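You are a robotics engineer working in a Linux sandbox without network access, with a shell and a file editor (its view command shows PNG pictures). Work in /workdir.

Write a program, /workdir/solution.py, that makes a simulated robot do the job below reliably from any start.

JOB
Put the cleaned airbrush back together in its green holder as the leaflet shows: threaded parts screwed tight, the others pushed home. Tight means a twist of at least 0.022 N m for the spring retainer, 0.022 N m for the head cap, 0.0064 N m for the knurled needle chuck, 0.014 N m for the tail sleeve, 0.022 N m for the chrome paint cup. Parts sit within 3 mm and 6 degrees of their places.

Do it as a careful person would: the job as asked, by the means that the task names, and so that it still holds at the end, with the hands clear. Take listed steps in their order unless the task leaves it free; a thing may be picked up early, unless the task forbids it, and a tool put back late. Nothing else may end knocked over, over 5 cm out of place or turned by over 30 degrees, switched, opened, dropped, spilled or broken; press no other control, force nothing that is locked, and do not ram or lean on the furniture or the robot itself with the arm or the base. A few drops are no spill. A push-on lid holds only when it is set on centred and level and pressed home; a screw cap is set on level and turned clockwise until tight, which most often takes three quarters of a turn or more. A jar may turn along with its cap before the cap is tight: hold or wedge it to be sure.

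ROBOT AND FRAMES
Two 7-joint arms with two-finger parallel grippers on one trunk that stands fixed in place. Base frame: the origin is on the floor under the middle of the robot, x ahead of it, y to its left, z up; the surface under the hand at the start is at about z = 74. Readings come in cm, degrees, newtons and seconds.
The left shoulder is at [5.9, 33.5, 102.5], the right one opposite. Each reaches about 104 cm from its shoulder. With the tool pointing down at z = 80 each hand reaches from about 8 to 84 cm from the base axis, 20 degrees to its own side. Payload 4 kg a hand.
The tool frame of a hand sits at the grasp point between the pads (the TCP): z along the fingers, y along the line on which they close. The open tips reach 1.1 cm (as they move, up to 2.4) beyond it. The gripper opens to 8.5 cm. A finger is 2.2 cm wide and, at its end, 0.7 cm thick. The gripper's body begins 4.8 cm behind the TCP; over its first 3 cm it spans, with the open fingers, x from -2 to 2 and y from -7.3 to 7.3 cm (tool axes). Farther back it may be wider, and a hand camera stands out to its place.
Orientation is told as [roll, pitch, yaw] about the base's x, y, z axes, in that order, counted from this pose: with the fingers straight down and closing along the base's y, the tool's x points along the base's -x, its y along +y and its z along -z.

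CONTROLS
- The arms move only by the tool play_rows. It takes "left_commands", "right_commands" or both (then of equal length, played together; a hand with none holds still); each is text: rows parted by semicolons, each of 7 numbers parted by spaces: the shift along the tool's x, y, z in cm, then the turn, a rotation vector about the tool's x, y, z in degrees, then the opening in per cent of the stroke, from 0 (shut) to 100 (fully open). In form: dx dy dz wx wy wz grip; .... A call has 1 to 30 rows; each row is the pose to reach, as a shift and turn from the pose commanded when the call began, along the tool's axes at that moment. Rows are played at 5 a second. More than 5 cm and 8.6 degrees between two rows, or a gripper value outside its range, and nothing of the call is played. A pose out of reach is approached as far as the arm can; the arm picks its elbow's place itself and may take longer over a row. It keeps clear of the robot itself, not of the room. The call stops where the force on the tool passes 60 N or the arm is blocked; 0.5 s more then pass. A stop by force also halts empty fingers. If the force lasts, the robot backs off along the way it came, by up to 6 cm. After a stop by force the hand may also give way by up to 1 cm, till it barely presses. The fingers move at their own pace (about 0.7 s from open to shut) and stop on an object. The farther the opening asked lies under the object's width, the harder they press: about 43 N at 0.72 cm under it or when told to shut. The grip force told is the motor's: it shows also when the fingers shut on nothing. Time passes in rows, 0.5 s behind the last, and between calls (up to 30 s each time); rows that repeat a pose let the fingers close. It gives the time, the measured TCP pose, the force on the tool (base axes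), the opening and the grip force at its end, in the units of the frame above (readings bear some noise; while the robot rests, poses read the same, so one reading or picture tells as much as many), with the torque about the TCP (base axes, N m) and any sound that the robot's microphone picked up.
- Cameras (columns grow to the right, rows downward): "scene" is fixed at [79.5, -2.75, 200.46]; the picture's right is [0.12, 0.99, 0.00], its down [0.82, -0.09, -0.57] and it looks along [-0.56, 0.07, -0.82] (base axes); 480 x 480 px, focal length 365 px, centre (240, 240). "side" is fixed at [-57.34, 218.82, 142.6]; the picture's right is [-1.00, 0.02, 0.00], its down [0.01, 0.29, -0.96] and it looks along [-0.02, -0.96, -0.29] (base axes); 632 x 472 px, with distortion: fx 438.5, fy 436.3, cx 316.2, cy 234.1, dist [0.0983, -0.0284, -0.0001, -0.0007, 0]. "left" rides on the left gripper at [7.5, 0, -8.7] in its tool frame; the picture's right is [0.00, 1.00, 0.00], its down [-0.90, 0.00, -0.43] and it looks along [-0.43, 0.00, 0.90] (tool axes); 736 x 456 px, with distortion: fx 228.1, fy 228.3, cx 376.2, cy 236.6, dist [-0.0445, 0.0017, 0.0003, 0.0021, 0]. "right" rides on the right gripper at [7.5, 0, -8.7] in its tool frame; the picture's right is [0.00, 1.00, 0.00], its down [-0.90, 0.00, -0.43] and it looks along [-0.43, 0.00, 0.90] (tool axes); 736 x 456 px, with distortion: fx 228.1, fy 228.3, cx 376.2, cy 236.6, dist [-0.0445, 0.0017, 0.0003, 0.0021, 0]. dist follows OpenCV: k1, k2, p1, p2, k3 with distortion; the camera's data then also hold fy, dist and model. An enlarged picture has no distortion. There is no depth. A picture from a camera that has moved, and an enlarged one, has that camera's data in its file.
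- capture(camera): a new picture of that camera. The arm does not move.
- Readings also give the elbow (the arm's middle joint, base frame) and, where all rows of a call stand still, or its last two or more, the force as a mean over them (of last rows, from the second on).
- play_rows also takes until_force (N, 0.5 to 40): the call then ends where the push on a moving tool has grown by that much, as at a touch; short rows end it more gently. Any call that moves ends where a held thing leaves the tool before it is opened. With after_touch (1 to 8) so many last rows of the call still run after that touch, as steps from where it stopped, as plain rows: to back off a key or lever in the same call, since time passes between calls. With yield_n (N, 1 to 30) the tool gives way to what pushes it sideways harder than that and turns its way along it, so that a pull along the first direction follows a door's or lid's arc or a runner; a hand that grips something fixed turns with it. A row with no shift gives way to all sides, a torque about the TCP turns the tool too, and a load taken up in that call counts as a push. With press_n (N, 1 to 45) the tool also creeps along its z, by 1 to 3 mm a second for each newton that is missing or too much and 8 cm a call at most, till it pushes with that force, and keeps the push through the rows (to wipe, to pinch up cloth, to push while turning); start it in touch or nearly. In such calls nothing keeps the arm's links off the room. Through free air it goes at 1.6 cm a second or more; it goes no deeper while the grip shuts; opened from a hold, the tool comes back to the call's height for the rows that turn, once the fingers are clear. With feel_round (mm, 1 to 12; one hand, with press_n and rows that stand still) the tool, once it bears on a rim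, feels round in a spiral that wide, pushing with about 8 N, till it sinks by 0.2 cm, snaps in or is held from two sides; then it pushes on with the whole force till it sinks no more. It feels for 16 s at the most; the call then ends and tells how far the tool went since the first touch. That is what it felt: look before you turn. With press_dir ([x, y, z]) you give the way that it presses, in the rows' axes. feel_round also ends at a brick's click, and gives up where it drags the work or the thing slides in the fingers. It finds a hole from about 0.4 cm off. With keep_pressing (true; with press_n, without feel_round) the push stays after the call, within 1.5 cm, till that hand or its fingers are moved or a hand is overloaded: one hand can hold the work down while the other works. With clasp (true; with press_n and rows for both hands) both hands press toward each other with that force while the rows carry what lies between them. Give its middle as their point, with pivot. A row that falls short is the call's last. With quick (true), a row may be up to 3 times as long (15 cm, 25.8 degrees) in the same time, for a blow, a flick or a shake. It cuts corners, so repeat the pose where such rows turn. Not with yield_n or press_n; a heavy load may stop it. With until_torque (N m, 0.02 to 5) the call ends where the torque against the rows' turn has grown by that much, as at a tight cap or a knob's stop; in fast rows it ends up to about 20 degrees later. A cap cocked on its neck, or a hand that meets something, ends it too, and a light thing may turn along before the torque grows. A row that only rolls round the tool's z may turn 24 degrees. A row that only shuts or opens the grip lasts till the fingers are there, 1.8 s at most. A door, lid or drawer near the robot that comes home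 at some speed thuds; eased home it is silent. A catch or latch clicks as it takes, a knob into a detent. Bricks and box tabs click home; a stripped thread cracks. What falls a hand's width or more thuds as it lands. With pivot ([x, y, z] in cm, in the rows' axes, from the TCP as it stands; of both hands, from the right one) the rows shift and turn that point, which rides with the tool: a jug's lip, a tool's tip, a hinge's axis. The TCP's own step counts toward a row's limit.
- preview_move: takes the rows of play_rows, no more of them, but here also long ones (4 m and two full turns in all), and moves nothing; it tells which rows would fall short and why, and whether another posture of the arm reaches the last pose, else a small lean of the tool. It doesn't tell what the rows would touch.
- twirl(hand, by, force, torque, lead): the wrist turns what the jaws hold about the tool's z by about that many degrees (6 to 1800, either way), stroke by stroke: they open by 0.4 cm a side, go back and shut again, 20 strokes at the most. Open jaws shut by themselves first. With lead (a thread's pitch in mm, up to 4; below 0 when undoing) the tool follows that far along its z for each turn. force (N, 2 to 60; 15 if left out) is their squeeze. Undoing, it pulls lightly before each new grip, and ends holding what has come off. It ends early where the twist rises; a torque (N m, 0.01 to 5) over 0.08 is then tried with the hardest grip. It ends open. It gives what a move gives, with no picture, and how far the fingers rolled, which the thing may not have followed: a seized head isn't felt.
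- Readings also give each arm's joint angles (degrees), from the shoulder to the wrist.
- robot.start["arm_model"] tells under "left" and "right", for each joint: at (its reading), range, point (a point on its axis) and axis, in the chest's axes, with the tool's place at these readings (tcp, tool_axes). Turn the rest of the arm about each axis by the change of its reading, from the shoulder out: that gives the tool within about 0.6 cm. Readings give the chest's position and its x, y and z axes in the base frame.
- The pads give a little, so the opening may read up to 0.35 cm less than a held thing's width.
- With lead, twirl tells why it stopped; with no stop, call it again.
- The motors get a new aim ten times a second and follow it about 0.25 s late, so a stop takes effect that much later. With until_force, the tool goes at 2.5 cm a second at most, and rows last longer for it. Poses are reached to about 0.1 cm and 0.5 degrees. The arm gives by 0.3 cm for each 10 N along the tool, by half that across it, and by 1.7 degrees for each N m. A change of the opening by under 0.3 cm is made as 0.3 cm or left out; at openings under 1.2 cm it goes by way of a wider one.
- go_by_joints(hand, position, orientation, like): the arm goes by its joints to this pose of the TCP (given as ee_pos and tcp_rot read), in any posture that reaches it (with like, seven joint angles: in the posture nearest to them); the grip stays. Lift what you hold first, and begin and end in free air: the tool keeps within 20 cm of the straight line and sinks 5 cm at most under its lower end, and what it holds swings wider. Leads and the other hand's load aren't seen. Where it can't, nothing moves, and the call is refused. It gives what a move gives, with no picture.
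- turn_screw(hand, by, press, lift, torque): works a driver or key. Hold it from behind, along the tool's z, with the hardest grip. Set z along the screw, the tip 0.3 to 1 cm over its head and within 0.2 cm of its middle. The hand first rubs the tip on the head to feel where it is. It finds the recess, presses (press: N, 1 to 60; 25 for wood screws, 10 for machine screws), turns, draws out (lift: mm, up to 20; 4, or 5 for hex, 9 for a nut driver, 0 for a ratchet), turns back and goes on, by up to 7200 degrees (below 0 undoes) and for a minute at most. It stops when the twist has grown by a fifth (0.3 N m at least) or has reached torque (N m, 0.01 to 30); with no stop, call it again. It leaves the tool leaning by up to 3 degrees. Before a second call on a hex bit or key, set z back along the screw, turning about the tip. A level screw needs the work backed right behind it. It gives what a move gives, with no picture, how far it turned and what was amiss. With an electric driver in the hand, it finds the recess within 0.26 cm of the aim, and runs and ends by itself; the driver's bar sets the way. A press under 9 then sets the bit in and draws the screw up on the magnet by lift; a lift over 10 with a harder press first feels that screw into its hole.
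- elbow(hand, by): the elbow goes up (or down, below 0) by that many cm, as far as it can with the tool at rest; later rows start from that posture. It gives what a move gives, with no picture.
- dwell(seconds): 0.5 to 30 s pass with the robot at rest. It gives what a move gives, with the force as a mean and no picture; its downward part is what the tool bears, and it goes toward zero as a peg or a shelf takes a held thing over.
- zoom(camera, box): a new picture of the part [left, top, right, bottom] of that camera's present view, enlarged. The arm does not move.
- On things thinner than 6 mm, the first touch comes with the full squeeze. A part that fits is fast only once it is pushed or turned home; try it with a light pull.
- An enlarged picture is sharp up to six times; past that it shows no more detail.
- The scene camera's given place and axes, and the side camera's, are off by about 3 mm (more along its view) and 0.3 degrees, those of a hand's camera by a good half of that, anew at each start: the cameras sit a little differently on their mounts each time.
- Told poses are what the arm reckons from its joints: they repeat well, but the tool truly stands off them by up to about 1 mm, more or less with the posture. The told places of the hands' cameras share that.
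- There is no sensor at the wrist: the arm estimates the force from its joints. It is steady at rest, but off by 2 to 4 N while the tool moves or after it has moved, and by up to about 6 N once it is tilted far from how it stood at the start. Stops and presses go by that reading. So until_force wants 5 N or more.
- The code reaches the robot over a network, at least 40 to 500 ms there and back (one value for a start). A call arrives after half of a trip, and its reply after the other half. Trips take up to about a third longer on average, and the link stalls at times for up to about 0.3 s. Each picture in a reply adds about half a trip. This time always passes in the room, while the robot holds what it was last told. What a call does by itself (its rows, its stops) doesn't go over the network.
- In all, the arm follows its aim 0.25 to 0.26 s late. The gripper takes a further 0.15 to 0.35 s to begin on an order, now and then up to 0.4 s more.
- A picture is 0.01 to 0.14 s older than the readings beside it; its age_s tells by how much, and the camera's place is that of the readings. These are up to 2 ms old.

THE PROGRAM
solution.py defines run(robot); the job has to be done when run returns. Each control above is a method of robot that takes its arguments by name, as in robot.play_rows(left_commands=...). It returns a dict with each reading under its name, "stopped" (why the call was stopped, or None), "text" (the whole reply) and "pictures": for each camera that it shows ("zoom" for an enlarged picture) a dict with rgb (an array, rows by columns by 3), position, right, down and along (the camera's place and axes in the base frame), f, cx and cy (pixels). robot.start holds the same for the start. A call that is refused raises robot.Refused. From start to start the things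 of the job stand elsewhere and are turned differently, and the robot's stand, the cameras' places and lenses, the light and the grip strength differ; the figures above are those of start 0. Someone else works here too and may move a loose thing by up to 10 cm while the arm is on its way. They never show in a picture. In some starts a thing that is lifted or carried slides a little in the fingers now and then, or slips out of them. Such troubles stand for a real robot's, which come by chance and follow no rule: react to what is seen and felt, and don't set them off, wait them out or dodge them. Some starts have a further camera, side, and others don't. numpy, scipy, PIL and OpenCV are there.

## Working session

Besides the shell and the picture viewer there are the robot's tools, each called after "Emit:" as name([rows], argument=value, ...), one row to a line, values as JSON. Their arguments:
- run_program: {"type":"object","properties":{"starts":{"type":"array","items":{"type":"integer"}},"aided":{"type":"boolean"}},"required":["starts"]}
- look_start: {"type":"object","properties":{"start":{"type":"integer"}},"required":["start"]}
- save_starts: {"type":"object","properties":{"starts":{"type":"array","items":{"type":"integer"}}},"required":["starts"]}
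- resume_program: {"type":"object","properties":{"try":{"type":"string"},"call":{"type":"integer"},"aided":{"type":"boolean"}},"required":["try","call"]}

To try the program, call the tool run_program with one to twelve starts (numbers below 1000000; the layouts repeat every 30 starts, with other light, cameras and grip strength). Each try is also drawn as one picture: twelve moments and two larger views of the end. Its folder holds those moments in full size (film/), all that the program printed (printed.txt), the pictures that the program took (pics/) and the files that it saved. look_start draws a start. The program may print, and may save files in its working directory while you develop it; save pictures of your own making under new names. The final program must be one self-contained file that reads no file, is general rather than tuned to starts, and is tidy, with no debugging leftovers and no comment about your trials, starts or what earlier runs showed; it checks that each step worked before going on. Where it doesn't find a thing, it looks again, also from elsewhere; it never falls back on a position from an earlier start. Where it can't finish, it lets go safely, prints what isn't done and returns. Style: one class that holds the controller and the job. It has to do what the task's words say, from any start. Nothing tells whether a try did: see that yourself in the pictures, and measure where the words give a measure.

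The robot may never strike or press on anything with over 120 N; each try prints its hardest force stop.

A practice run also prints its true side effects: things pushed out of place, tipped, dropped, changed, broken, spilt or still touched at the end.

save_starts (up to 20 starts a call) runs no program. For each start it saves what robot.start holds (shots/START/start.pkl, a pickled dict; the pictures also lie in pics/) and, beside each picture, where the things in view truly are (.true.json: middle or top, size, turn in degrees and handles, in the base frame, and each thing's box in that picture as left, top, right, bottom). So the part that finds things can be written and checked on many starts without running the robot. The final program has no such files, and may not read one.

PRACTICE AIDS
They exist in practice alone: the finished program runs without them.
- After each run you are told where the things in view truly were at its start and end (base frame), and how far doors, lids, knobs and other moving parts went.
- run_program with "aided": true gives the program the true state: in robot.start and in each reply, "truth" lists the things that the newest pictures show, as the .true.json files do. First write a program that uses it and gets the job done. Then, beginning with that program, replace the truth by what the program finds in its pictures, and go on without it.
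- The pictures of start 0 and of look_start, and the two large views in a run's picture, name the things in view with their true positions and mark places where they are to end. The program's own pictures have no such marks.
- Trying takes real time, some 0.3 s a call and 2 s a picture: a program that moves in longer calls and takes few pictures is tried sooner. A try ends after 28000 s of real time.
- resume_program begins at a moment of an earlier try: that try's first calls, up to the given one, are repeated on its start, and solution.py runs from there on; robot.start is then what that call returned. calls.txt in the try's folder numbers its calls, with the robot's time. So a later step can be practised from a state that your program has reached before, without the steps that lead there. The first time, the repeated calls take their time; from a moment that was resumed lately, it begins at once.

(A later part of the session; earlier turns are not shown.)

```bash
cd /workdir; cat src/30_survey.py src/50_holder.py
```

```text
    # ----------------------------------------------------------- finding things

    def on_board(self, u, v, height=0.0):
        origin, axes = self.board
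        return origin + np.stack(np.broadcast_arrays(u, v, height), axis=-1) @ axes.T

    def board_place(self, point):
        origin, axes = self.board
        return (point - origin) @ axes

    def ground(self, points):
        """The height of what lies under these points: the board or the table."""
        over = np.all(np.abs(self.board_place(points)[..., :2]) < BOARD_SIZE / 2, axis=-1)
        return np.where(over, BOARD_TOP, TABLE_TOP)

    def flattened(self, view, points):
        """The colours that a view shows at a grid of points; black where it shows none."""
        return cv2.remap(view["rgb"], self.project(view, points).astype(np.float32), None, cv2.INTER_LINEAR).astype(np.float32)

    def find_mat(self, views):
        """The board's rough pose, from the blue mat on it."""
        xs, ys = np.meshgrid(np.arange(15, 85, 0.25), np.arange(-65, 65, 0.25))
        points = np.stack([xs, ys, np.full_like(xs, BOARD_TOP)], axis=-1)
        plans = [self.flattened(view, points) for view in views]
        blue = np.any([plan[..., 2] - plan[..., 0] > 0.05 * plan.sum(axis=-1) + 6 for plan in plans], axis=0)
        patches, count = ndimage.label(ndimage.binary_opening(blue, iterations=3))
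        if not count:
            return None
        mat = points[patches == np.bincount(patches.ravel())[1:].argmax() + 1]
        middle, size, angle = cv2.minAreaRect(mat[:, :2].astype(np.float32))
        if np.abs(sorted(size) - MAT_SIZE[:2]).max() > 2.5:
            return None
        axes = turn(Z, (angle + 90 * (size[0] > size[1]) + 90) % 180 - 90)
        return np.r_[middle, BOARD_TOP] - axes @ MAT_MIDDLE, axes

    def find_board(self):
        for ahead in (36, 48, 28):
            for hand in HANDS:
                self.travel(hand, [ahead, 24 * SIDE[hand], 104], TOOL_DOWN)
            self.board = self.find_mat([self.look(hand) for hand in HANDS])
            if self.board:
                break
        else:
            raise Trouble("the board is not to be seen")
        self.loose = {name: (self.on_board(*STANDS[name][0]), UPRIGHT) for name in STANDS}

    def calibrate_cameras(self):
        for hand in HANDS:
            for u, v in ((-9, 15), (-12, 19), (-7, 22)):
                self.travel(hand, self.on_board(u, v * SIDE[hand], 21), TOOL_DOWN)
                if self.calibrate(hand):
                    break
            else:
                raise Trouble(f"the {hand} camera doesn't show its fingers clearly")

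    def step_aside(self, hand, aside=40):
        place = self.on_board(0, aside * SIDE[hand], 31)
        if np.linalg.norm(self.aim[hand][0] - place) > 1:
            self.release_barrel(hand)
            self.reach(hand, place, TOOL_DOWN)

    def overview(self, aside):
        """A picture of each half of the board, from which the board's own pose is renewed."""
        for hand in sorted(HANDS, key=lambda hand: SIDE[hand] * self.board_place(self.aim[hand][0])[1]):
            self.step_aside(hand, aside)
        views = [self.look(hand, self.on_board(-5, (aside - 2) * SIDE[hand]), 2.0) for hand in HANDS]
        model = FIXTURES + [block(MAT_MIDDLE, MAT_SIZE)]
        at, axes, score = self.fit([dict(view, hiding=[]) for view in views], model, *self.board, [2 * X, 2 * Y], [2 * Z])
        if score > 0.25:
            for name in self.loose:
                if self.on_stand(name):
                    self.loose[name] = at + axes @ STANDS[name][0], UPRIGHT
            self.board = at, axes
        if self.table_edge is None:
            edge = np.r_[self.on_board(-20, 0)[:2], TABLE_TOP]
            self.table_edge = self.fit(views, [block((0, 0, 0), (0.002, 70, 0.002))], edge, UPRIGHT, [3.5 * X])[0][0]
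        return views

    def on_stand(self, name):
        return name in STANDS and np.linalg.norm(self.board_place(self.loose[name][0]) - STANDS[name][0]) < 0.8

    def seat(self, name, short=0.0):
        """A part's pose on the barrel, that far short of its seat, in the barrel's axes."""
        at, out, _ = SEATS[name]
        return at + out * short, frame(out, X)

    def airbrush(self, without=None):
        """The barrel with the parts that are on it."""
        return BARREL + [piece for name, short in self.short.items() if name != without
                         for piece in placed(PARTS[name], *self.seat(name, short))]

    def model(self, name):
        if name == "holder" and self.barrel:
            return HOLDER + placed(self.airbrush(), BARREL_HEIGHT * Z)
        return MODELS[name]

    def scenery(self, without=None):
        """The pieces of everything whose place is known, as things that hide others."""
        pieces = placed(FIXTURES, *self.board, False)
        for name, pose in self.loose.items():
            if name != without:
                pieces += placed(self.model(name), *pose, False)
        return pieces

    def among(self, views, point, pieces):
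        """The views, with those of the pieces that stand near a point hiding what is behind them."""
        near = [dict(piece, drawn=False) for piece in pieces if np.linalg.norm(piece["at"] - point) < 11]
        return [dict(view, hiding=view["hiding"] + near) for view in views]

    def without_borders(self, views):
        """The views, with the straight borders of the mat, the board and the table left out of account."""
        lines = [np.array([[self.table_edge, y, TABLE_TOP] for y in (-60, 60)])]
        for middle, size in ((MAT_MIDDLE[:2], MAT_SIZE[:2]), (0, BOARD_SIZE)):
            corners = self.on_board(*(middle + size / 2 * [(1, 1), (1, -1), (-1, -1), (-1, 1), (1, 1)]).T)
            lines += [corners[k:k + 2] for k in range(4)]
        marked = []
        for view in views:
            seen = [dotted(*line, 0.5)[0] for line in lines]
            seen = [self.project(view, points[(points - view["place"]) @ view["axes"][:, 2] > 5]) for points in seen]
            marked.append({**view, "edges": {}, "known lines": [line for line in seen if len(line) > 1]})
        return marked

    def oddness(self, view, places, known):
        """How far the colour at each place of the board's plane is from that of the bare mat, wood or table."""
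        points = self.on_board(places[..., 0], places[..., 1])
        plan = np.log(cv2.GaussianBlur(self.flattened(view, points), (0, 0), 0.7) + 20)
        covered = np.zeros(view["rgb"].shape, np.uint8)
        for piece in known:
            cv2.fillPoly(covered, [cv2.convexHull(np.round(self.project(view, skin([piece], 0.15))).astype(np.int32))], (1, 1, 1))
        covered[[0, -1]] = covered[:, [0, -1]] = 1
        free = self.flattened(dict(view, rgb=1 - cv2.dilate(covered, np.ones((7, 7), np.uint8))), points)[..., 0] > 0
        mat = np.all(np.abs(places - MAT_MIDDLE[:2]) < MAT_SIZE[:2] / 2, axis=-1)
        board = np.all(np.abs(places) < BOARD_SIZE / 2, axis=-1)
        free &= ~np.all(np.abs(places - LABEL_MIDDLE) < LABEL_SIZE / 2, axis=-1)
        free &= points[..., 0] > self.table_edge + 0.9
        odd = np.full(free.shape, np.inf)
        for region in (region for region in (mat, board & ~mat, ~board) if np.any(region & free)):
            plain = np.median(plan[region & free], axis=0)
            bare = (region & free & (np.linalg.norm(plan - plain, axis=-1) < 0.45))[..., None].astype(np.float32)
            shade = cv2.GaussianBlur((plan - plain) * bare, (0, 0), 15) / (cv2.GaussianBlur(bare, (0, 0), 15)[..., None] + 0.02)
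            near = ndimage.binary_dilation(region, iterations=3)
            odd[near] = np.minimum(odd, np.linalg.norm(plan - plain - shade, axis=-1))[near]
        return np.clip(odd - 0.2, 0, 0.4) / 0.4 * free

    def odd_spots(self, view, hand, size, known):
        """Places on a hand's half where something of about this size stands out, with how plainly it does."""
        places = np.stack(np.meshgrid(np.arange(-21, 15.5, 0.2), np.arange(-5, 39, 0.2) * SIDE[hand], indexing="ij"), axis=-1)
        strength = cv2.GaussianBlur(self.oddness(view, places, known), (0, 0), max(1.5, size * 1.4))
        peaks = (strength == ndimage.maximum_filter(strength, int(6 * size) + 3)) & (strength > 0.1)
        return [(strength[k], self.on_board(*places[k]), hand, view["place"]) for k in map(tuple, np.argwhere(peaks))]

    def resting_poses(self, name, spot, eye):
        """The ways in which a thing may lie so that it shows at this spot, in groups that look alike."""
        if name == "holder":
            groups = [[turn(Z, yaw + half) for yaw in range(0, 180, 6)] for half in (0, 180)]
        elif name == "barrel":
            groups = [[turn(Z, yaw) @ turn(Y, side) for yaw in range(0, 360, 8)] for side in (90, -90)]
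        else:
            groups = [[turn(Z, yaw) @ turn(Y, tilt) for yaw in np.arange(0, 360, 16 / (np.sin(np.radians(tilt)) + 0.01))]
                      for tilt in RESTING_TILTS[name]]
        outside = skin(MODELS[name])

        def resting(axes):
            points = outside @ axes.T
            middle = (points.min(axis=0) + points.max(axis=0)) / 2 if name != "holder" else 1.6 * Z
            height = self.ground(spot) + middle[2] - points[:, 2].min()
            return spot + (eye - spot) * (height - spot[2]) / (eye - spot)[2] - middle, axes

        return [[resting(axes) for axes in group] for group in groups]

    def may_rest(self, name, at, axes):
        """Whether a thing at this pose keeps out of the board and of what is known to stand on it."""
        points = at + skin(MODELS[name]) @ axes.T
        sunk = np.any([inside(piece, points) for piece in self.scenery()], axis=0) | (points[:, 2] < self.ground(points) - 0.2)
        return sunk.mean() < 0.25

    def recognise(self, names, spot, hand, eye):
        """Enlarges a spot in both hands' cameras. Gives the likeliest of these things there, its pose and its score."""
        big = names[0] in ("holder", "barrel", "needle")
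        views = [self.look(h, spot + Z, 4 if big else 6) for h in (hand, OTHER[hand])]
        near, far = self.without_borders(self.among(views, spot, self.scenery()))
        reach = 3.5 if big else 2.2
        turns = [8 * Z] if big else [10 * X, 10 * Y, 10 * Z]
        options = []
        for name in names:
            for guesses in self.resting_poses(name, spot, eye):
                at, axes, score = self.fit([near], self.model(name), *guesses[0], [reach * X, reach * Y], turns, guesses)
                check = self.fit([far], self.model(name), at, axes, [0.5 * X, Y])[2]
                options.append((name, (at, axes), (score + check) / 2 * self.may_rest(name, at, axes)))
        return max(options, key=lambda option: option[2])

    def search(self, views, names, size):
        """Enlarges the spots that stand out most till these things are beyond doubt; else takes the likeliest."""
        tried, likeliest = [], {name: (CLEAR[name], None) for name in names}
        while (wanted := [name for name in names if name not in self.loose]) and len(tried) < 5:
            spots = [spot for hand, view in zip(HANDS, views) for spot in self.odd_spots(view, hand, size, self.scenery())
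                     if all(np.linalg.norm(spot[1] - other) > 1.5 for other in tried)]
            if not spots:
                break
            _, spot, hand, eye = max(spots, key=lambda spot: spot[0])
            tried.append(spot)
            name, pose, score = self.recognise(wanted, spot, hand, eye)
            if score > likeliest[name][0]:
                likeliest[name] = score, pose
            if score > CLEAR[name] + 0.15:
                self.loose[name] = pose
        self.loose.update({name: pose for name, (_, pose) in likeliest.items() if pose})

    def find(self, *names):
        """Looks all over the board for things whose place isn't known, from elsewhere too if need be."""
        for name in names:
            self.loose.pop(name, None)
        kinds = (["holder"], 11), (["barrel"], 3), (["needle"], 1), (["cup", "lid", "tail", "tube"], 2.5), (list(PARTS), 1.2)
        for aside in (17, 25, 12):
            views = self.overview(aside)
            for kind, size in kinds:
                self.search(views, [name for name in kind if name in names and name not in self.loose], size)
            if all(name in self.loose for name in names):
                return
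        raise Trouble("not to be found: " + ", ".join(name for name in names if name not in self.loose))

    # ------------------------------------------------------ the holder and barrel

    def clear_the_way(self):
        """Sets the cup and its lid aside if they lie where the holder or the hands have to go."""
        for name in ("cup", "lid"):
            if name not in self.loose:
                continue
            at, axes = self.loose[name]
            u, v, _ = self.board_place(at + axes[:, 2] * length_of(name) / 2)
            to_stands = min(np.hypot(u - place[0], v - place[1]) for place, *_ in STANDS.values())
            if u < -3.0 or abs(v) < 10 or to_stands < 4.5:
                self.put_elsewhere(name, PARKING)

    def move_holder(self, spot, front):
        """Carries the holder by its socket to a spot of the board, till it stands there with its front that way."""
        def degrees(axes):
            return (heading(front) - heading(axes[:, 1]) + 180) % 360 - 180

        def grips():
            at, axes = self.loose["holder"]
            return [(at + axes @ [0, 0.3, 6.2], frame(-Z, sign * axes[:, 1]), 2.0) for sign in (1, -1)]

        at, axes = self.loose["holder"]
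        if np.linalg.norm(at - self.on_board(*spot)) > 1.0 or abs(degrees(axes)) > 2.5:
            self.carry("holder", grips, [spot], degrees)

    def grips_on_barrel(self, leans):
        """Grips on the ends of the lying barrel, with the hand leaning over its top."""
        at, axes = self.loose["barrel"]
        grips = []
        for lean in np.radians(leans):
            z = -np.cos(lean) * Z - np.sin(lean) * axes[:, 2]
            x = frame(z, -axes[:, 2])[:, 0]
            tip = at + 0.8 * axes[:, 1] + 0.4 * z + x * 1.2 * np.sin(lean)
            grips += [(tip - z * tip_reach(7.6), frame(z, sign * x), 7.6) for sign in (1, -1)]
        return grips

    def barrel_seat(self, above=0.0):
        return joined(self.loose["holder"], ((BARREL_HEIGHT + above) * Z, UPRIGHT))

    def take_barrel(self):
        """Turns the holder to suit the nearer hand, which then takes the lying barrel by its ends."""
        at, axes = self.loose["barrel"]
        hand = "left" if at[1] > 0 else "right"
        self.move_holder(LOADING_PLACE, -X * SIDE[hand] * np.sign(axes[2, 0]))

        def grips():
            return self.grips_on_barrel([40, 35, 30, 25])

        def then(hand, place, axes):
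            end = joined(self.barrel_seat(), within(self.loose["barrel"], (place, axes)))
            room = self.room(self.obstacles(hand, "barrel"), *end, 7.6)
            return self.best_posture(hand, *end)[0] + 20 * (1 + end[1][2, 2]) + (np.inf if room < 0.2 else 0)

        grip = self.best_grip([hand], "barrel", grips(), then)[1]
        if not grip:
            self.carry("barrel", lambda: self.grips_on_barrel([0]), [BARREL_PLACE], lambda axes: -heading(axes[:, 2]))
            raise Trouble("the barrel had to be turned first")
        self.step_aside(OTHER[hand], 24)
        self.grasp(hand, "barrel", grip, grips)
        self.lift(hand, 2.0)
        return hand

    def seat_barrel(self):
        """Turns the barrel's stem down and lowers it into the holder's socket."""
        hand = self.hand_with("barrel") or self.take_barrel()

        def tool(above):
            return joined(self.barrel_seat(above), undone(self.holding[hand][1]))

        def views():
            at = self.barrel_seat()[0]
            return [self.look(hand, at + Z, 2.5), self.look(OTHER[hand], at, 5)]

        self.step_aside(OTHER[hand], 24)
        self.reach(hand, *tool(7))
        self.move(hand, *tool(4), step=0.8, rest=2)
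        seen, carried = views(), placed(BARREL, *self.held_pose(hand), False)
        self.locate("holder", self.among(seen, self.barrel_seat()[0], carried))
        holder = placed(HOLDER, *self.loose["holder"])
        seen = [self.agreeing(view, holder, carried) for view in seen]
        self.measure_held(hand, self.among(seen, self.barrel_seat()[0], holder), [0.9 * X, 0.9 * Z], [20 * Y])
        self.settle(hand, *tool(2.2), step=0.5)
        self.shift(hand, -0.2 * Z, step=0.1, rest=1)
        self.shift(hand, -2.3 * Z, step=0.1, until_force=6)
        if self.held_pose(hand)[0][2] > self.barrel_seat(0.6)[0][2]:
            raise Trouble("the barrel doesn't go into the holder")
        self.let_go(hand, 4)
        at, axes = self.barrel_seat()
        seen = [self.agreeing(view, holder, placed(BARREL, at, axes, False)) for view in views()]
        found, found_axes, score = self.fit(self.among(seen, at, holder), BARREL, at, axes, 0.5 * axes.T, 6 * axes.T[:2])
        if score < 0.7 * CLEAR["barrel"] or found[2] > at[2] + 0.35:
            raise Trouble("the barrel doesn't sit in the holder")
        self.barrel = found, found_axes

    def steady_barrel(self, hand):
        """Holds the barrel from above, with the camera looking at the end where the other hand works."""
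        if self.steadying == hand:
            return

        def grips():
            at, axes = self.loose["holder"]
            return [(at + axes @ [0, 0.5, BARREL_HEIGHT + 1.85], frame(-Z, -SIDE[hand] * axes[:, 1]), 1.3)]

        self.squeeze(hand, "barrel", self.close_in(hand, "holder", grips()[0], grips))
        self.steadying = hand
        axes = self.pose(hand)[1]
        self.barrel = self.barrel_seat()[0], frame(Z, np.cross(-SIDE[hand] * axes[:, 0], Z))

    def release_barrel(self, hand):
        if self.steadying == hand:
            self.steadying = None
            self.let_go(hand, 5)

    def watch(self, hand, name):
        """Brings a hand's camera to where it sees an upright seat from the side."""
        self.release_barrel(hand)
        at, axes = self.loose["holder"]
        way = SIDE[hand] * axes[:, 1]
        place, tool = at + axes @ SEATS[name][0] * [1, 1, 0] + 10.5 * way + 10.3 * Z, frame(-way, Z)
        self.reach(hand, self.in_reach(hand, place + 4 * way, tool), tool)
        self.locate("holder", [self.look(hand, at + 5 * Z, 4)])
        self.barrel = self.barrel_seat()
        self.move(hand, self.in_reach(hand, place, tool), step=2.0, rest=1)
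```

```bash
cd /workdir; cat src/40_handling.py
```

```text
    # ------------------------------------------------------------------ handling
    # A grip is a pose of the tool together with the width that the fingers meet there.

    def obstacles(self, hand, without):
        other = OTHER[hand]
        near = self.steadying == other or self.held(other) == without
        hand_there = placed(fingers(self.width(other)) + HAND_BODY, *self.pose(other)) if near else []
        return skin(self.scenery(without) + hand_there, 0.4)

    def room(self, obstacles, place, axes, opening):
        """How far a hand at this pose stays from things, from what they stand on and from the leaflet."""
        local = (obstacles - place) @ axes
        gaps = [np.linalg.norm(np.maximum(np.abs(local - piece["at"]) - piece["half"], 0), axis=1).min()
                for piece in fingers(opening) + HAND_BODY]
        corners = place + BODY_CORNERS @ axes.T
        u, _, height = self.board_place(corners).T
        return min(*gaps, (corners[:, 2] - self.ground(corners)).min(), (LEAFLET_FOOT + LEAFLET_LEAN * height - u).min())

    @staticmethod
    def opening_for(width):
        return min(STROKE, max(1.5, width + 1.1))

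    def best_grip(self, hands, name, grips, then=lambda hand, place, axes: 0):
        """The hand and the grip with the most room and the easiest postures; then gives the cost of what follows."""
        options = []
        for hand in hands:
            obstacles = self.obstacles(hand, name)
            for grip in grips:
                place, axes, width = grip
                room = min(self.room(obstacles, place - axes[:, 2] * back, axes, self.opening_for(width)) for back in (0, 2, 4))
                if room > 0.15:
                    cost = self.best_posture(hand, place, axes)[0] + self.best_posture(hand, place + 12 * Z, axes)[0]
                    cost += 6 * max(0, 1.2 - room) + (1 + axes[2, 2]) * 10
                    if cost < np.inf:
                        options.append((cost + then(hand, place, axes), hand, grip))
        cost, hand, grip = min(options, key=lambda option: option[0], default=(np.inf, None, None))
        return (hand, grip) if cost < np.inf else (None, None)

    def stands_up(self, name):
        return angle_between(self.loose[name][1][:, 2], Z) < 30

    def grips_from_behind(self, name, height):
        at, axes = self.loose[name]
        back, width = axes[:, 2], girth(name, height + 0.15, height + 5)
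        return [(at + back * (height + tip_reach(width)), turn(back, spin) @ frame(-back, -X), width) for spin in range(0, 360, 15)]

    def grips_across(self, name, reach):
        """Grips from above on a part that lies, with the pads reaching that far from its leading end."""
        at, axes = self.loose[name]
        back, width = axes[:, 2], girth(name, reach - 2.2, reach)
        end = at + back * reach
        if back[2] < -0.85:
            return [(end - back * tip_reach(width), turn(back, spin) @ frame(back, -X), width) for spin in range(0, 360, 15)]
        side, grips = unit(np.cross(Z, back)), []
        for lean in (0, -15, 15, -30, 30):
            z = turn(side, lean) @ -Z
            x = frame(z, back)[:, 0]
            tip = end - 1.1 * x + 0.9 * z
            corners = tip + lattice(np.array([1.1 * x, (self.opening_for(width) / 2 + 0.7) * side]), (1, 1))
            tip += z * max(0, (self.ground(corners) - 0.15 + min(0.2, width / 5) - corners[:, 2]).max()) / z[2]
            if abs(z @ back) < 0.65 and (tip - end + 0.3 * back) @ z > min(0.4, width / 2):
                grips += [(tip - z * tip_reach(width), frame(z, sign * x), width) for sign in (1, -1)]
        return grips

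    def look_round(self, hand, point, swing=38, times=6):
        """Two pictures of a point, with the hand rolled to either side."""
        axes, views = self.aim[hand][1], []
        rolled = SIDE[hand] * self.joints(hand)[6]
        middle = np.clip(rolled, swing - 160, 160 - swing) - rolled
        for roll in (middle - swing, middle + swing):
            self.move(hand, axes=axes @ turn(Z, roll), rest=2)
            views.append(self.look(hand, point, times))
        self.move(hand, axes=axes)
        return views

    def locate(self, name, views, near=None, closely=False):
        """Renews a thing's pose from close views; it counts as lost if they don't show it."""
        at, axes = self.loose[name]
        views = self.among(views, at, self.scenery(name))
        if name == "needle" and near is not None:
            views = [dict(view, near=(near, 3.0)) for view in views]
        if name in ("holder", "barrel"):
            shifts, turns = [X, Y, 0.35 * Z], [4 * Z]
        elif name in STANDS and self.on_stand(name):
            shifts, turns = [0.8 * X, 0.8 * Y, 0.35 * Z], []
        else:
            shifts, turns = [0.8 * X, 0.8 * Y, 0.6 * Z], across(axes[:, 2], 14)
            views = self.without_borders(views)
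        if closely:
            shifts, turns = across(views[0]["tools"][views[0]["hand"]][1][:, 2], 0.3), []
        at, axes, score = self.fit(views, self.model(name), at, axes, shifts, turns)
        if score < CLEAR[name] * (0.7 if closely else 1):
            del self.loose[name]
            raise Trouble(f"the {name} is not where it was")
        if name in PARTS and angle_between(axes[:, 2], Z) < 5:
            at, axes = at + (axes[:, 2] - Z) * length_of(name) / 2, UPRIGHT
        self.loose[name] = at, axes

    def close_in(self, hand, name, grip, grips):
        """Looks at a thing from two sides, puts the open fingers round it and looks again. Gives the grip's width."""
        place, axes, width = grip
        tips = place + axes[:, 2] * tip_reach(width)
        outside = skin(placed(self.model(name), *self.loose[name]))
        hover = place - axes[:, 2] * (((tips - outside) @ axes[:, 2]).max() + 2.0)
        self.reach(hand, hover - axes[:, 2] * 5 * (axes[2, 2] > -0.5), axes)
        self.move(hand, hover, opening=self.opening_for(width), step=1.5)
        middle = tips if name == "needle" else (outside.min(axis=0) + outside.max(axis=0)) / 2
        times = 6 if name in PARTS else 3
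        self.locate(name, self.look_round(hand, middle, times=times), tips)

        def renewed():
            return min(grips(), key=lambda option: np.linalg.norm(option[1] - axes), default=grip)

        place, axes, width = renewed()
        self.move(hand, place + axes[:, 2] * ((hover - place) @ axes[:, 2]), axes, rest=1)
        if self.move(hand, place, step=0.5, until_force=12):
            del self.loose[name]
            raise Trouble(f"the fingers meet something at the {name}")
        self.settle(hand, place, within=0.1)
        self.locate(name, [self.look(hand, middle, times)], tips, closely=True)
        place, axes, width = renewed()
        self.settle(hand, place, axes)
        return width

    def squeeze(self, hand, name, width):
        self.move(hand, opening=0, rest=2)
        found = self.width(hand)
        if not 0.8 * width - 0.03 < found < width + 0.15:
            self.set_opening(hand, self.opening_for(width))
            raise (Trouble if found > 0.05 else Missed)(f"the fingers meet {found:.2f} cm on the {name}, not {width:.2f}")

    def grasp(self, hand, name, grip, grips):
        self.release_barrel(hand)
        self.squeeze(hand, name, self.close_in(hand, name, grip, grips))
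        at, axes = within(self.pose(hand), self.loose.pop(name))
        self.holding[hand] = name, (at * [1, name == "barrel", 1], axes), self.width(hand)

    def lift(self, hand, height, step=0.3):
        self.shift(hand, height * Z, step=step, rest=1)

    def make_way(self, hand, point):
        """Takes the other hand out of the way of this one."""
        other = OTHER[hand]
        if self.steadying != other or np.linalg.norm((self.aim[other][0] - point)[:2]) < 22:
            self.step_aside(other)

    def let_go(self, hand, back):
        """Opens the fingers and draws the hand back along itself."""
        self.set_opening(hand, self.opening_for(self.width(hand)))
        self.holding[hand] = None
        self.shift(hand, -back * self.aim[hand][1][:, 2], step=0.8)

    def swing_to(self, hand, place, degrees=0.0):
        """Carries a thing level to a place, turning it about the upright by that much."""
        start, axes = self.aim[hand]
        count = int(max(np.linalg.norm(place - start) / 1.2, abs(degrees) / 6)) + 1
        shares = np.arange(1, count + 1) / count
        self.play(hand, [(start + (place - start) * share, turn(Z, degrees * share) @ axes) for share in shares])

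    def moved_to(self, name, pose, spot, degrees=0.0):
        """A thing's pose once it is turned that far about the upright and rests with its middle at a spot of the board."""
        axes = turn(Z, degrees) @ pose[1]
        points = skin(MODELS[name]) @ axes.T
        middle = (points.min(axis=0) + points.max(axis=0)) / 2
        return self.on_board(*spot) - [*middle[:2], points[:, 2].min()], axes

    def free_spots(self, name, spots):
        others = self.board_place(skin(self.scenery(name)))[:, :2]
        return [spot for spot in spots if np.linalg.norm(others - spot, axis=1).min() > 4.5]

    def carry(self, name, grips, spots, degrees=lambda axes: 0.0):
        """Moves a thing to the first of these spots that one hand reaches; degrees gives its turn from its axes."""
        for spot in spots:
            def then(hand, place, axes):
                pose = self.loose[name]
                end = joined(self.moved_to(name, pose, spot, degrees(pose[1])), within(pose, (place, axes)))
                return self.best_posture(hand, *end)[0] + abs(heading(end[1][:, 0]) - heading(axes[:, 0])) / 60

            hand, grip = self.best_grip([hand for hand in HANDS if not self.held(hand)], name, grips(), then)
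            if hand:
                break
        else:
            del self.loose[name]
            raise Trouble(f"no hand can move the {name}")
        self.step_aside(OTHER[hand])
        self.grasp(hand, name, grip, grips)
        self.put_down(hand, spot, degrees(self.held_pose(hand)[1]))

    def put_down(self, hand, spot, degrees=0.0):
        """Takes what a hand holds across the board and then along it, just clear of things, and sets it down."""
        name, (start, axes), pose = self.held(hand), self.aim[hand], self.held_pose(hand)
        goal = self.moved_to(name, pose, spot, degrees)
        end, end_axes = joined(goal, undone(self.holding[hand][1]))
        turning = heading(end_axes[:, 0]) - heading(axes[:, 0]) if degrees else 0
        corner = self.on_board(self.board_place(end)[0], self.board_place(start)[1])[:2]
        path = np.r_[np.linspace(start[:2], corner, 20), np.linspace(corner, end[:2], 20)]
        others = skin(self.scenery(name))
        near = spatial.distance.cdist(others[:, :2], path).min(axis=1) < np.where(name == "holder", 4.3, 5.5)
        near |= np.linalg.norm(others[:, :2] - corner, axis=1) < 7.2
        height = max(start[2], end[2] + others[near, 2].max(initial=BOARD_TOP) - BOARD_TOP + 1.0)
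        self.lift(hand, height - start[2])
        self.swing_to(hand, np.r_[corner, height])
        self.swing_to(hand, np.r_[corner, height], turning)
        self.swing_to(hand, np.r_[end[:2], height])
        self.move(hand, end + 0.6 * Z, step=0.6, rest=1)
        self.move(hand, end - 0.3 * Z, step=0.1, until_force=7)
        self.loose[name] = np.r_[self.held_pose(hand)[0][:2], goal[0][2]], goal[1]
        self.let_go(hand, 7 if name == "holder" else 4)

    def put_elsewhere(self, name, spots):
        def grips():
            if self.stands_up(name):
                return self.grips_from_behind(name, GRIPS[name][0])
            return self.grips_across(name, 3.6 if name == "cup" else GRIPS[name][1])

        self.carry(name, grips, self.free_spots(name, spots))

    def hand_over(self, giver):
        """Holds a part out by its front, and the other hand takes it from behind."""
        taker, (name, held, _) = OTHER[giver], self.holding[giver]
        height = max(FIRST_NEEDLE_GRIP if name == "needle" else GRIPS[name][0], GRIPS[name][1] + 0.1 if name != "lid" else 0)
        back, options = SIDE[taker] * Y, []
        obstacles = skin(self.scenery(), 0.4)
        for above in (13, 17, 22):
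            for roll in range(0, 360, 30):
                at = self.on_board(-2, 0, above)
                give = joined((at, turn(back, roll) @ frame(back, Z)), undone(held))
                both = np.r_[obstacles, skin(placed(HAND_BODY, *give), 0.4)]
                for sign in (1, -1):
                    take = at + back * (height + 2.4), frame(-back, sign * give[1][:, 1])
                    rooms = [self.room(obstacles, *give, 3), *(self.room(both, take[0] + back * step, take[1], 3) for step in (0, 5, 10))]
                    if min(rooms) > 1.2:
                        cost = self.best_posture(giver, *give)[0] + self.best_posture(taker, *take, 40)[0] + above / 4
                        options.append((cost, give, take))
        cost, give, take = min(options, key=lambda option: option[0], default=(np.inf, None, None))
        if cost == np.inf:
            raise Trouble(f"the hands can't pass the {name}")
        self.step_aside(taker)
        self.reach(giver, *give)
        self.loose[name] = self.held_pose(giver)

        def grips():
            place, axes, width = self.grips_from_behind(name, height)[0]
            return [(place, frame(axes[:, 2], take[1][:, 0]), width)]

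        self.grasp(taker, name, grips()[0], grips)
        self.let_go(giver, 4)
        self.shift(taker, 4 * back, step=1.0)
        self.step_aside(giver)

    def pick_up(self, name, hands):
        """Lifts a part: from behind with one of these hands if it stands, else by its front with the other one."""
        if self.stands_up(name):
            pickers = hands

            def grips():
                return self.grips_from_behind(name, FIRST_NEEDLE_GRIP if name == "needle" else GRIPS[name][0])
        else:
            pickers = [OTHER[hand] for hand in hands]

            def grips():
                return self.grips_across(name, GRIPS[name][1])

        hand, grip = self.best_grip(pickers, name, grips())
        if not hand:
            self.put_elsewhere(name, SPARE_PLACES)
            raise Trouble(f"the {name} had to be moved first")
        self.make_way(hand, grip[0])
        self.grasp(hand, name, grip, grips)
        self.lift(hand, 5.5 if name == "needle" else 2.0, 0.25)
        return hand

    def take(self, name, hands):
        """Gets a part into one of these hands, held from behind. Gives that hand."""
        hand = self.hand_with(name) or self.pick_up(name, hands)
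        if self.holding[hand][1][1][2, 2] < -0.8:
            return hand
        self.hand_over(hand)
        return OTHER[hand]
```

```bash
cd /workdir; cat src/60_parts.py src/70_job.py; cat dev/dbg.py dev/e2.py dev/mk.sh dev/lg.sh dev/sf.py
```

```text
    # ------------------------------------------------------------ fitting a part

    def agreeing(self, view, model, hiding=()):
        """The view, shifted so that it shows a model just where that is taken to be."""
        middle = view["near"][0] if "near" in view else np.mean([piece["at"] for piece in model], axis=0)
        seen = dict(view, hiding=view["hiding"] + list(hiding))
        at, _, score = self.fit([seen], placed(model, -middle), middle, UPRIGHT, across(middle - view["place"], 0.55))
        if score < 0.25:
            raise Trouble("a camera doesn't show the airbrush clearly")
        return dict(view, place=view["place"] + middle - at)

    def measure_held(self, hand, views, shifts, turns):
        """Renews how a thing sits in the fingers."""
        name, pose, width = self.holding[hand]
        local = []
        for view in views:
            back = undone(view["tools"][hand])
            place, axes = joined(back, (view["place"], view["axes"]))
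            local.append({key: value for key, value in view.items() if key != "near"}
                         | dict(place=place, axes=axes, hiding=placed(view["hiding"], *back)))
        at, axes, score = self.fit(local, MODELS[name], *pose, shifts, turns)
        if name in PARTS and np.radians(angle_between(axes[:, 2], -Z)) * length_of(name) < 0.08:
            at, axes, _ = self.fit(local, MODELS[name], at, frame(-Z, X), np.eye(3) * 0.15)
        if score < 0.7 * CLEAR[name]:
            raise Trouble(f"the {name} doesn't show in the fingers")
        self.holding[hand] = name, (at, axes), width

    def seat_pose(self, name, short=0.0):
        return joined(self.barrel, self.seat(name, short))

    def working_axes(self, hand, name):
        out = self.seat_pose(name)[1][:, 2]
        return frame(-out, Z if out[2] < 0.5 else turn(Z, 15 * SIDE[hand]) @ self.barrel[1][:, 1] * SIDE[hand])

    def tool_for(self, hand, name, short, roll=0.0):
        """The pose of the tool that holds a part in line with its seat, that far short of it, and the wrist off the table."""
        at, axes = self.holding[hand][1]
        lead = np.maximum(-axes[:, 2], [-0.05 if SEATS[name][1][1] else -1, -1, -1])
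        tool = self.working_axes(hand, name) @ turn(Z, roll) @ frame(lead, X).T
        return self.seat_pose(name, short)[0] - tool @ at, tool

    def held_short(self, hand, name):
        at, axes = self.seat_pose(name)
        return (self.held_pose(hand)[0] - at) @ axes[:, 2]

    def approach_seat(self, hand, place, axes):
        back = -axes[:, 2]
        level = back[2] < 0.5
        self.reach(hand, place + (3 * back + 2 * Z) * level, axes, 45)
        self.move(hand, place, step=1.2)

    def line_up(self, hand, name):
        """Holds a part before its seat and measures both with the two hands' cameras."""
        depth, gap = SEATS[name][2], 1.3 if name == "needle" else 2.0
        self.approach_seat(hand, *self.tool_for(hand, name, depth + gap))
        mouth, between = self.seat_pose(name, depth)[0], self.seat_pose(name, depth + gap / 2)[0]
        own, watched = [], []
        for roll in (-38, 38):
            self.move(hand, *self.tool_for(hand, name, depth + gap, roll), rest=2)
            carried = placed(PARTS[name], *self.held_pose(hand), False)
            for views, camera, times in ((own, hand, 6), (watched, OTHER[hand], 4.5 if self.steadying else 6)):
                view = self.among([self.look(camera, between, times)], mouth, placed(HOLDER, *self.loose["holder"]))[0]
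                views.append((dict(view, near=(mouth, 3.2)), carried))
        at, axes, score = self.fit([dict(view, hiding=view["hiding"] + carried) for view, carried in own],
                                   self.airbrush(), *self.barrel, np.eye(3) * 0.5)
        if score < 0.3:
            raise Trouble(f"the seat of the {name} doesn't show")
        self.barrel = at, axes
        target = placed(self.airbrush(), at, axes)
        views = [view for view, _ in own[:1]] + [self.agreeing(view, target, carried) for view, carried in watched]
        self.measure_held(hand, self.among(views, mouth, target), [0.7 * X, 0.15 * Y, 0.8 * Z], [min(14, 40 / length_of(name)) * Y, X])

    def creep(self, hand, name, goal, limit, free):
        """Moves a part in, step by step, till it is only that short or pushes that hard. Gives its push."""
        out = self.seat_pose(name)[1][:, 2]
        push = (self.force(hand) - free) @ out
        sliding = True
        while push < limit and (ahead := self.held_short(hand, name) - goal) > 0.04:
            if sliding and push < 2 and 0.5 < ahead < SEATS[name][2] - goal - 0.3:
                sliding = not self.shift(hand, -out * (ahead - 0.15), step=0.08, until_force=5)
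            self.shift(hand, -out * min(0.25 if sliding else 0.15, ahead + 0.03, 0.06 + (limit - push) * 0.035), step=0.1, rest=2)
            push = (self.force(hand) - free) @ out
            if "leant on" in self.now["text"]:
                raise Trouble(f"the {hand} arm touches something")
        return push

    def nearest_in_this_grip(self, hand, name):
        """How short of its seat a part stands when the finger tips reach the barrel."""
        return GRIPS[name][0] - 0.12 - (self.holding[hand][1][0][2] - tip_reach(self.width(hand)))

    def wring(self, hand):
        place, axes = self.aim[hand]
        self.play(hand, [(place, axes @ turn(Z, roll)) for roll in (8, 8, 0, -8, -8, 0) * 3 + (0, 0)])

    def slide_in(self, hand, name, goal, free):
        """Moves a part in with a light push, wringing it where it drags. Tells whether it gets as far as the goal."""
        shorts = []
        while self.creep(hand, name, goal, 7.5 if shorts else 5, free) >= 5 and self.held_short(hand, name) > goal + 0.06:
            shorts.append(self.held_short(hand, name))
            if len(shorts) > 3 and shorts[-3] - shorts[-1] < 0.06:
                return False
            self.wring(hand)
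        return True

    def enter(self, hand, name):
        """Slides a part in most of the way; where it catches on a rim, tries a little to each side."""
        depth = SEATS[name][2]
        goal = max(0.3, self.nearest_in_this_grip(hand, name) + 0.2)
        out = self.seat_pose(name)[1][:, 2]
        self.settle(hand, *self.tool_for(hand, name, depth + 0.55), within=0.035, step=0.5)
        self.shift(hand, -0.25 * out, step=0.1, rest=3)
        free, line = self.force(hand), self.aim[hand][0]
        sides = across(out)
        tries = [(radius * np.array([np.cos(t), np.sin(t)])) @ sides for radius, count in ((0.09, 6), (0.18, 10))
                 for t in np.arange(count) * 2 * np.pi / count]
        for offset in tries:
            if self.slide_in(hand, name, goal, free) or self.held_short(hand, name) < goal + 0.12:
                self.short[name] = self.held_short(hand, name)
                return free
            place = self.aim[hand][0] + 0.65 * out
            self.move(hand, place, step=0.2)
            self.move(hand, line + out * ((place - line) @ out) + offset, rest=2)
        self.move(hand, *self.tool_for(hand, name, depth + 1.5), step=0.3)
        raise Trouble(f"the {name} doesn't go in")

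    def push_home(self, hand, name, free, hardest):
        """Pushes a part till it snaps in, wringing it a little as the push grows."""
        nearest = self.nearest_in_this_grip(hand, name)
        if nearest > 0.1:
            self.creep(hand, name, nearest + 0.2, 12, free)
            return False
        if name == "spring":
            self.creep(hand, name, 0.0, 4, free)
            return True
        heard = len(self.sounds)
        for limit in range(9, hardest + 1, 3):
            push = self.creep(hand, name, -0.3, limit, free)
            if len(self.sounds) == heard:
                self.wring(hand)
            if len(self.sounds) > heard or push < limit:
                break
        self.shift(hand, -self.aim[hand][1][:, 2] * 0.03 * push, rest=1)
        return len(self.sounds) > heard

    def screw_tight(self, hand, name, free):
        """Turns a part in strokes of the fingers till its twist has twice risen to what it needs."""
        self.creep(hand, name, 0.0, 4, free)
        axes, stops = self.working_axes(hand, name), 0
        self.holding[hand] = None
        self.move(hand, self.pose(hand)[0], opening=self.width(hand) + 0.8)
        for _ in range(28):
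            self.move(hand, axes=axes @ turn(Z, -40))
            text = self.call("twirl", hand=hand, by=80, force=12, torque=TWISTS[name], lead=0.7)["text"]
            self.aim[hand], self.opening[hand] = self.pose(hand), self.width(hand)
            stops = stops + 1 if "twist at the wrist rose" in text else 0
            if stops == 2:
                break
        self.move(hand, axes=axes)
        return stops == 2

    def measure_short(self, hand, name):
        """Measures how far a part stands short of its seat; it counts as lost if it isn't there."""
        self.short[name] = max(self.short[name], 0.3)
        at, axes = self.seat_pose(name, self.short[name])
        point = at + axes[:, 2] * min(length_of(name), max(length_of(name) - 1.5, 1.0))
        rest = placed(self.airbrush(without=name), *self.barrel)
        views = [self.look(hand, point), self.look(OTHER[hand], point, 4.5 if self.steadying else 6)]
        views = self.among(views, point, placed(HOLDER, *self.loose["holder"]))
        views = [self.agreeing(view, rest, placed(PARTS[name], at, axes, False)) for view in views]
        found, _, score = self.fit(self.among(views, point, rest), PARTS[name], at, axes, [0.55 * axes[:, 2], *across(axes[:, 2], 0.1)])
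        if score < 0.6 * CLEAR[name]:
            del self.short[name]
            raise Trouble(f"the {name} isn't on the barrel")
        self.short[name] = max(0.0, self.short[name] + (found - at) @ axes[:, 2])

    def grip_again(self, hand, name):
        """Takes a part that is on the barrel by its usual grip."""
        at, axes = self.seat_pose(name, self.short[name])
        width = girth(name, GRIPS[name][0] + 0.15, 20)
        place, tool = at + axes[:, 2] * (GRIPS[name][0] + tip_reach(width)), self.working_axes(hand, name)
        self.set_opening(hand, self.opening_for(width))
        self.settle(hand, place, tool, step=0.5)
        free = self.force(hand)
        try:
            self.squeeze(hand, name, width)
        except Missed:
            del self.short[name]
            raise
        self.holding[hand] = name, within(self.pose(hand), (at, axes)), self.width(hand)
        return free

    def fit_part(self, name):
        out = SEATS[name][1]
        hands = HANDS if out[2] else ["left" if out[1] > 0 else "right"]
        hand = hands[-1] if name in self.short else self.take(name, hands)
        self.rise(hand)
        if np.linalg.norm((self.aim[hand][0] - self.barrel_seat()[0])[:2]) < 22 and self.steadying != OTHER[hand]:
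            self.step_aside(hand, 34 if hand == "left" else 10)
        if out[2]:
            self.watch(OTHER[hand], name)
        else:
            self.steady_barrel(OTHER[hand])
        if name not in self.short:
            self.line_up(hand, name)
            free = self.enter(hand, name)
        for hardest in (15, 21, 27, 36, 45):
            if not self.held(hand):
                free = self.grip_again(hand, name)
            home = self.screw_tight(hand, name, free) if name in TWISTS else self.push_home(hand, name, free, hardest)
            self.short[name] = max(0.0, self.held_short(hand, name)) if self.held(hand) else 0.0
            rear = self.seat_pose(name, self.short[name] + length_of(name))[0]
            tips = self.aim[hand][0] + self.aim[hand][1][:, 2] * 2.4
            self.let_go(hand, (tips - rear) @ self.aim[hand][1][:, 2] + 1.2)
            if self.short[name] < 1.5:
                self.measure_short(hand, name)
            if home and self.short[name] < 0.28:
                self.shift(hand, -3 * self.aim[hand][1][:, 2], step=1.5)
                return
        raise Trouble(f"the {name} doesn't go home")

    # ------------------------------------------------------------------- the job

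    def get_ready(self):
        self.bend_wrists_back()
        self.find_board()
        self.calibrate_cameras()

    def set_up(self):
        """Finds what is missing, puts the barrel into the holder and brings that to where the hands work."""
        missing = [name for name in MODELS if name not in self.loose and name not in self.short and not self.hand_with(name)
                   and not (name == "barrel" and self.barrel)]
        if missing:
            self.find(*missing)
        self.clear_the_way()
        if not self.barrel:
            self.seat_barrel()
        self.move_holder(WORK_PLACE, turn(Z, WORK_SKEW) @ self.board[1][:, 1])

    def back_off(self, hand, keep):
        """Draws a hand back from its work. It keeps what it carries if that is asked and it is still there."""
        name = self.held(hand)
        self.loose.pop(name, None)
        if name == "holder":
            self.loose[name] = self.held_pose(hand)
        if name in self.short or name == "holder" or (not name and self.opening[hand] == 0):
            self.let_go(hand, 0)
        place, axes = self.aim[hand]
        if place[2] < self.clear_height(hand, axes) - 1:
            self.shift(hand, 5 * (Z if name == "barrel" else -axes[:, 2]), step=0.5)
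        self.rise(hand)
        if self.held(hand) and not keep:
            spots = self.free_spots(name, [BARREL_PLACE] if name == "barrel" else SPARE_PLACES)
            self.step_aside(OTHER[hand])
            self.reach(hand, self.on_board(*(spots + SPARE_PLACES)[0], 19), TOOL_DOWN)
            self.put_down(hand, (spots + SPARE_PLACES)[0])
            del self.loose[name]

    def recover(self, keep):
        for hand in sorted(HANDS, key=lambda hand: hand == self.steadying):
            try:
                self.release_barrel(hand)
                self.back_off(hand, keep)
            except Trouble as trouble:
                print(f"While backing off: {trouble}.")

    def attempt(self, *steps):
        """Takes these steps; after a trouble it backs off and begins them again, every third time with empty hands."""
        for count in range(1, ATTEMPTS + 1):
            try:
                for step in steps:
                    step()
                return
            except Trouble as trouble:
                print(f"Trouble: {trouble}.")
                self.recover(keep=count % 3 > 0 and count < ATTEMPTS)
        raise Trouble("no attempts are left")

    def work(self):
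        try:
            if not self.board:
                self.attempt(self.get_ready)
            for name in SEATS:
                if name not in self.done:
                    self.attempt(self.set_up, lambda: self.fit_part(name))
                    self.done.append(name)
            print("The airbrush is together in its holder.")
        except Trouble:
            left = ["barrel"] * (not self.barrel) + [name for name in SEATS if name not in self.done]
            print(f"Not fitted: {', '.join(left)}.")
        self.recover(keep=False)

import pickle, sys, types, time, base64, zlib, traceback, os
np.set_printoptions(precision=2, suppress=True, linewidth=200)
L, R = HANDS; LIMIT = 5600
KEY = dict(holder='airbrush holder', barrel='barrel', cup='chrome', lid='cup lid', trigger='trigger', tube='needle tube', spring='return spring', retainer='retainer', nozzle='nozzle', cap='head cap', needle='long needle', chuck='chuck', tail='tail sleeve')
STATE = ('aim', 'opening', 'mount', 'sounds', 'board', 'table_edge', 'loose', 'holding', 'steadying', 'barrel', 'short', 'done')
class Dev(AirbrushJob):
    ncall = 0; nfit = 0; depth = 0; KEEP = True
    def __init__(s, robot):
        if 'arm_model' not in robot.start: robot.start['arm_model'] = ARM_MODEL
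        robot.start.setdefault('pictures', {})
        for h in HANDS:
            if h not in robot.start['pictures']:
                robot.start['pictures'][h] = dict(LENS, rgb=np.zeros((456, 736, 3), np.uint8))
        s.truth = {}; s.t0 = time.time(); s.log = open('log.txt', 'w') if hasattr(robot, 'play_rows') else sys.stdout
        super().__init__(robot)
    def p(s, *a): print('  ' * s.depth + '#%d' % s.ncall, *a, file=s.log, flush=True)
    def call(s, control, **kw):
        if time.time() - s.t0 > LIMIT: raise SystemError('time is up')
        try: r = super().call(control, **kw)
        except s.robot.Refused as e: s.p('REFUSED', control, e, kw if control == 'go_by_joints' else ''); raise
        finally: s.ncall += 1
        for t in r.get('truth', []): s.truth[t['name']] = t
        if control not in ('zoom', 'capture'):
            out = [l for l in r['text'].split('\n') if l and not l.startswith(('t:', 'left_', 'right_', 'chest', 'left joints allow', 'right joints allow', 'stops so far', 'hardest press', 'head pan')) and 'as was asked' not in l and l not in ('fingers rolled: 80.0', 'strokes: 1')]
            if out: s.p('>>', ' | '.join(out)[:300])
        return r
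    def say(s, h, tag='', q=False):
        N = s.now; s.p(tag, h[0], N[h + '_ee_pos'], 'F', np.round(s.force(h), 1), 'w', N[h + '_width'], round(N[h + '_finger_force']), *([N[h + '_tcp_rot'], np.round(N[h + '_joint angles'])] if q else []))
    def shot(s, h, P, times=6, name=None):
        v = s.look(h, P, times)
        if name:
            cv2.imwrite(name + '.png', v['rgb'][:, :, ::-1]); pickle.dump((v, dict(s.truth), {k: s.pose(k) for k in HANDS}), open(name + '.pkl', 'wb'))
        return v
    def true(s, name):
        t = [t for k, t in s.truth.items() if KEY[name] in k]
        return t and 'true %s y%.0f t%.0f' % (t[0]['centre'], t[0]['yaw'], t[0]['tilt']) or ''
    def mid(s, name, pose):
        o = skin(MODELS[name]); a, x = pose
        return '%s t%.1f h%.1f' % (a + x @ (o.min(0) + o.max(0)) / 2, angle_between(x[:, 2], Z), heading(x[:, 2] if name in PARTS else x[:, 1]))
    def fit(s, views, model, at, axes, *a, **k):
        t = time.process_time(); r = super().fit(views, model, at, axes, *a, **k); who = sys._getframe(1).f_code.co_name
        if who not in ('recognise', 'overview', 'reconcile') and s.log is not sys.stdout:
            s.nfit += 1; s.p('fit%d' % s.nfit, who, 's%.2f' % r[2], 'by', r[0] - at, Rotation.from_matrix(r[1] @ axes.T).as_rotvec(degrees=True).round(1), '%.1fs' % (time.process_time() - t))
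            if s.KEEP:
                V = [dict(v, edges={}, rgb=cv2.imencode('.jpg', v['rgb'], [1, 97])[1]) for v in views]
                open(f'fit{s.nfit}.pkz', 'wb').write(zlib.compress(pickle.dumps((V, model, at, axes, a, k, r)), 1))
        return r
    def checkpoint(s, tag):
        pickle.dump({k: getattr(s, k) for k in STATE if hasattr(s, k)} | dict(ncall=s.ncall), open(f'state_{s.ncall}.pkl', 'wb')); s.p('== state', tag, 'real %.0f cpu %.0f sim %.0f' % (time.time() - s.t0, time.process_time(), s.now['t']), s.now['left_elbow'], s.now['right_elbow'])
    def restore(s):
        if 'SAVED' in globals(): s.__dict__.update(pickle.loads(zlib.decompress(base64.b64decode(SAVED))))
        return 'SAVED' in globals()
def traced(name, after=None, point=False):
    def f(s, *a, **k):
        if point: s.checkpoint(name)
        s.p(name, *[x for x in a if isinstance(x, (str, int, float))]); s.depth += 1
        try:
            r = getattr(AirbrushJob, name)(s, *a, **k)
            if after: after(s, r, *a)
            return r
        except Trouble as t:
            if not hasattr(t, 'told'):
                t.told = 1; s.p('TROUBLE', t, [f.name for f in traceback.extract_tb(t.__traceback__) if f.name != 'f'][-4:])
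                for h in HANDS: s.say(h, '', 1)
            raise
        finally: s.depth -= 1
    if hasattr(AirbrushJob, name): setattr(Dev, name, f)
traced('recognise', lambda s, r, *a: s.p('->', r[0], 's%.2f' % r[2], s.mid(r[0], r[1]), s.true(r[0])))
traced('locate', lambda s, r, n, *a: s.p('->', s.mid(n, s.loose[n]), s.true(n)))
traced('squeeze', lambda s, r, h, *a: s.say(h, '->', 1))
traced('measure_held', lambda s, r, h, *a: s.p('-> in hand', s.holding[h][1][0], s.holding[h][1][1][:, 2], s.mid(s.held(h), s.held_pose(h)), s.true(s.held(h))))
traced('creep', lambda s, r, h, n, g, l, f: s.p('-> push %.1f short %.2f' % (r, s.held_short(h, n)), s.pose(h)[0], 'dF', (s.force(h) - f).round(1), 'w', s.width(h)))
traced('measure_short', lambda s, r, h, n: s.p('-> short %.2f' % s.short[n], s.mid(n, s.seat_pose(n, s.short[n])), s.true(n), 'barrel', s.barrel[0], s.true('barrel')))
for n in ('find', 'put_elsewhere', 'move_holder', 'seat_barrel', 'fit_part', 'hand_over', 'line_up', 'enter', 'push_home', 'screw_tight', 'grip_again', 'steady_barrel', 'watch'): traced(n, point=True)
for n in ('take', 'pick_up', 'slide_in', 'grasp', 'put_down', 'recover', 'set_up', 'get_ready'): traced(n)
FRONT = ['nozzle', 'cap', 'cup', 'lid']; REAR = ['tube', 'spring', 'retainer', 'needle', 'chuck', 'tail']
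PLANS = {44.22: REAR, 53.15: REAR, 47.8: ['nozzle'] + REAR, 48.04: ['nozzle'] + REAR}
ATTEMPTS = 4
def run(robot):
    j = Dev(robot); j.restore()
    plan = PLANS.get(round(robot.start['left_ee_pos'][0], 2), FRONT)
    try:
        j.attempt(j.get_ready)
        for name in plan:
            try: j.attempt(j.set_up, lambda: j.fit_part(name)); j.done.append(name)
            except Trouble:
                if not j.barrel: raise
                if name not in j.short and name not in j.loose: j.loose[name] = np.array([0., 0, 0]), UPRIGHT
        j.recover(False); print('done', j.done)
    except BaseException:
        j.p(traceback.format_exc()); print(traceback.format_exc()[-300:])
    j.checkpoint('end')
#!/bin/bash
# usage: mk.sh main.py [state.pkl]
cd /workdir; cat src/[0-8]*.py dev/consts.py dev/dbg.py "$1" > solution.py
if [ -n "$2" ]; then python3 -c "
import zlib,base64,sys;print('SAVED = %r' % base64.b64encode(zlib.compress(open('$2','rb').read())).decode())" >> solution.py; fi
python3 -m py_compile solution.py; python3 -m pyflakes solution.py 2>/dev/null | head
#!/bin/bash
# usage: lg.sh [run] [grep-from]
d=$(ls -d /workdir/runs/${1}* | tail -1); echo $d
grep -v '^ *File\|^ *[~^]\|== state\|getattr' $d/log.txt | sed 's/^ *//' | cut -c1-${W:-260}
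exec(open('/workdir/dev/off.py').read())
ims = []
for n in sys.argv[2:]:
    V, model, at, axes, a, k, r = loadfit(sys.argv[1], n)
    for im in show(V, model, *r[:2]): cv2.putText(im, f'{n} s{r[2]:.2f}', (4, 14), 0, .5, (0, 255, 255)); ims.append(im)
mont(ims, 'v/a.png', min(4, len(ims)))
```

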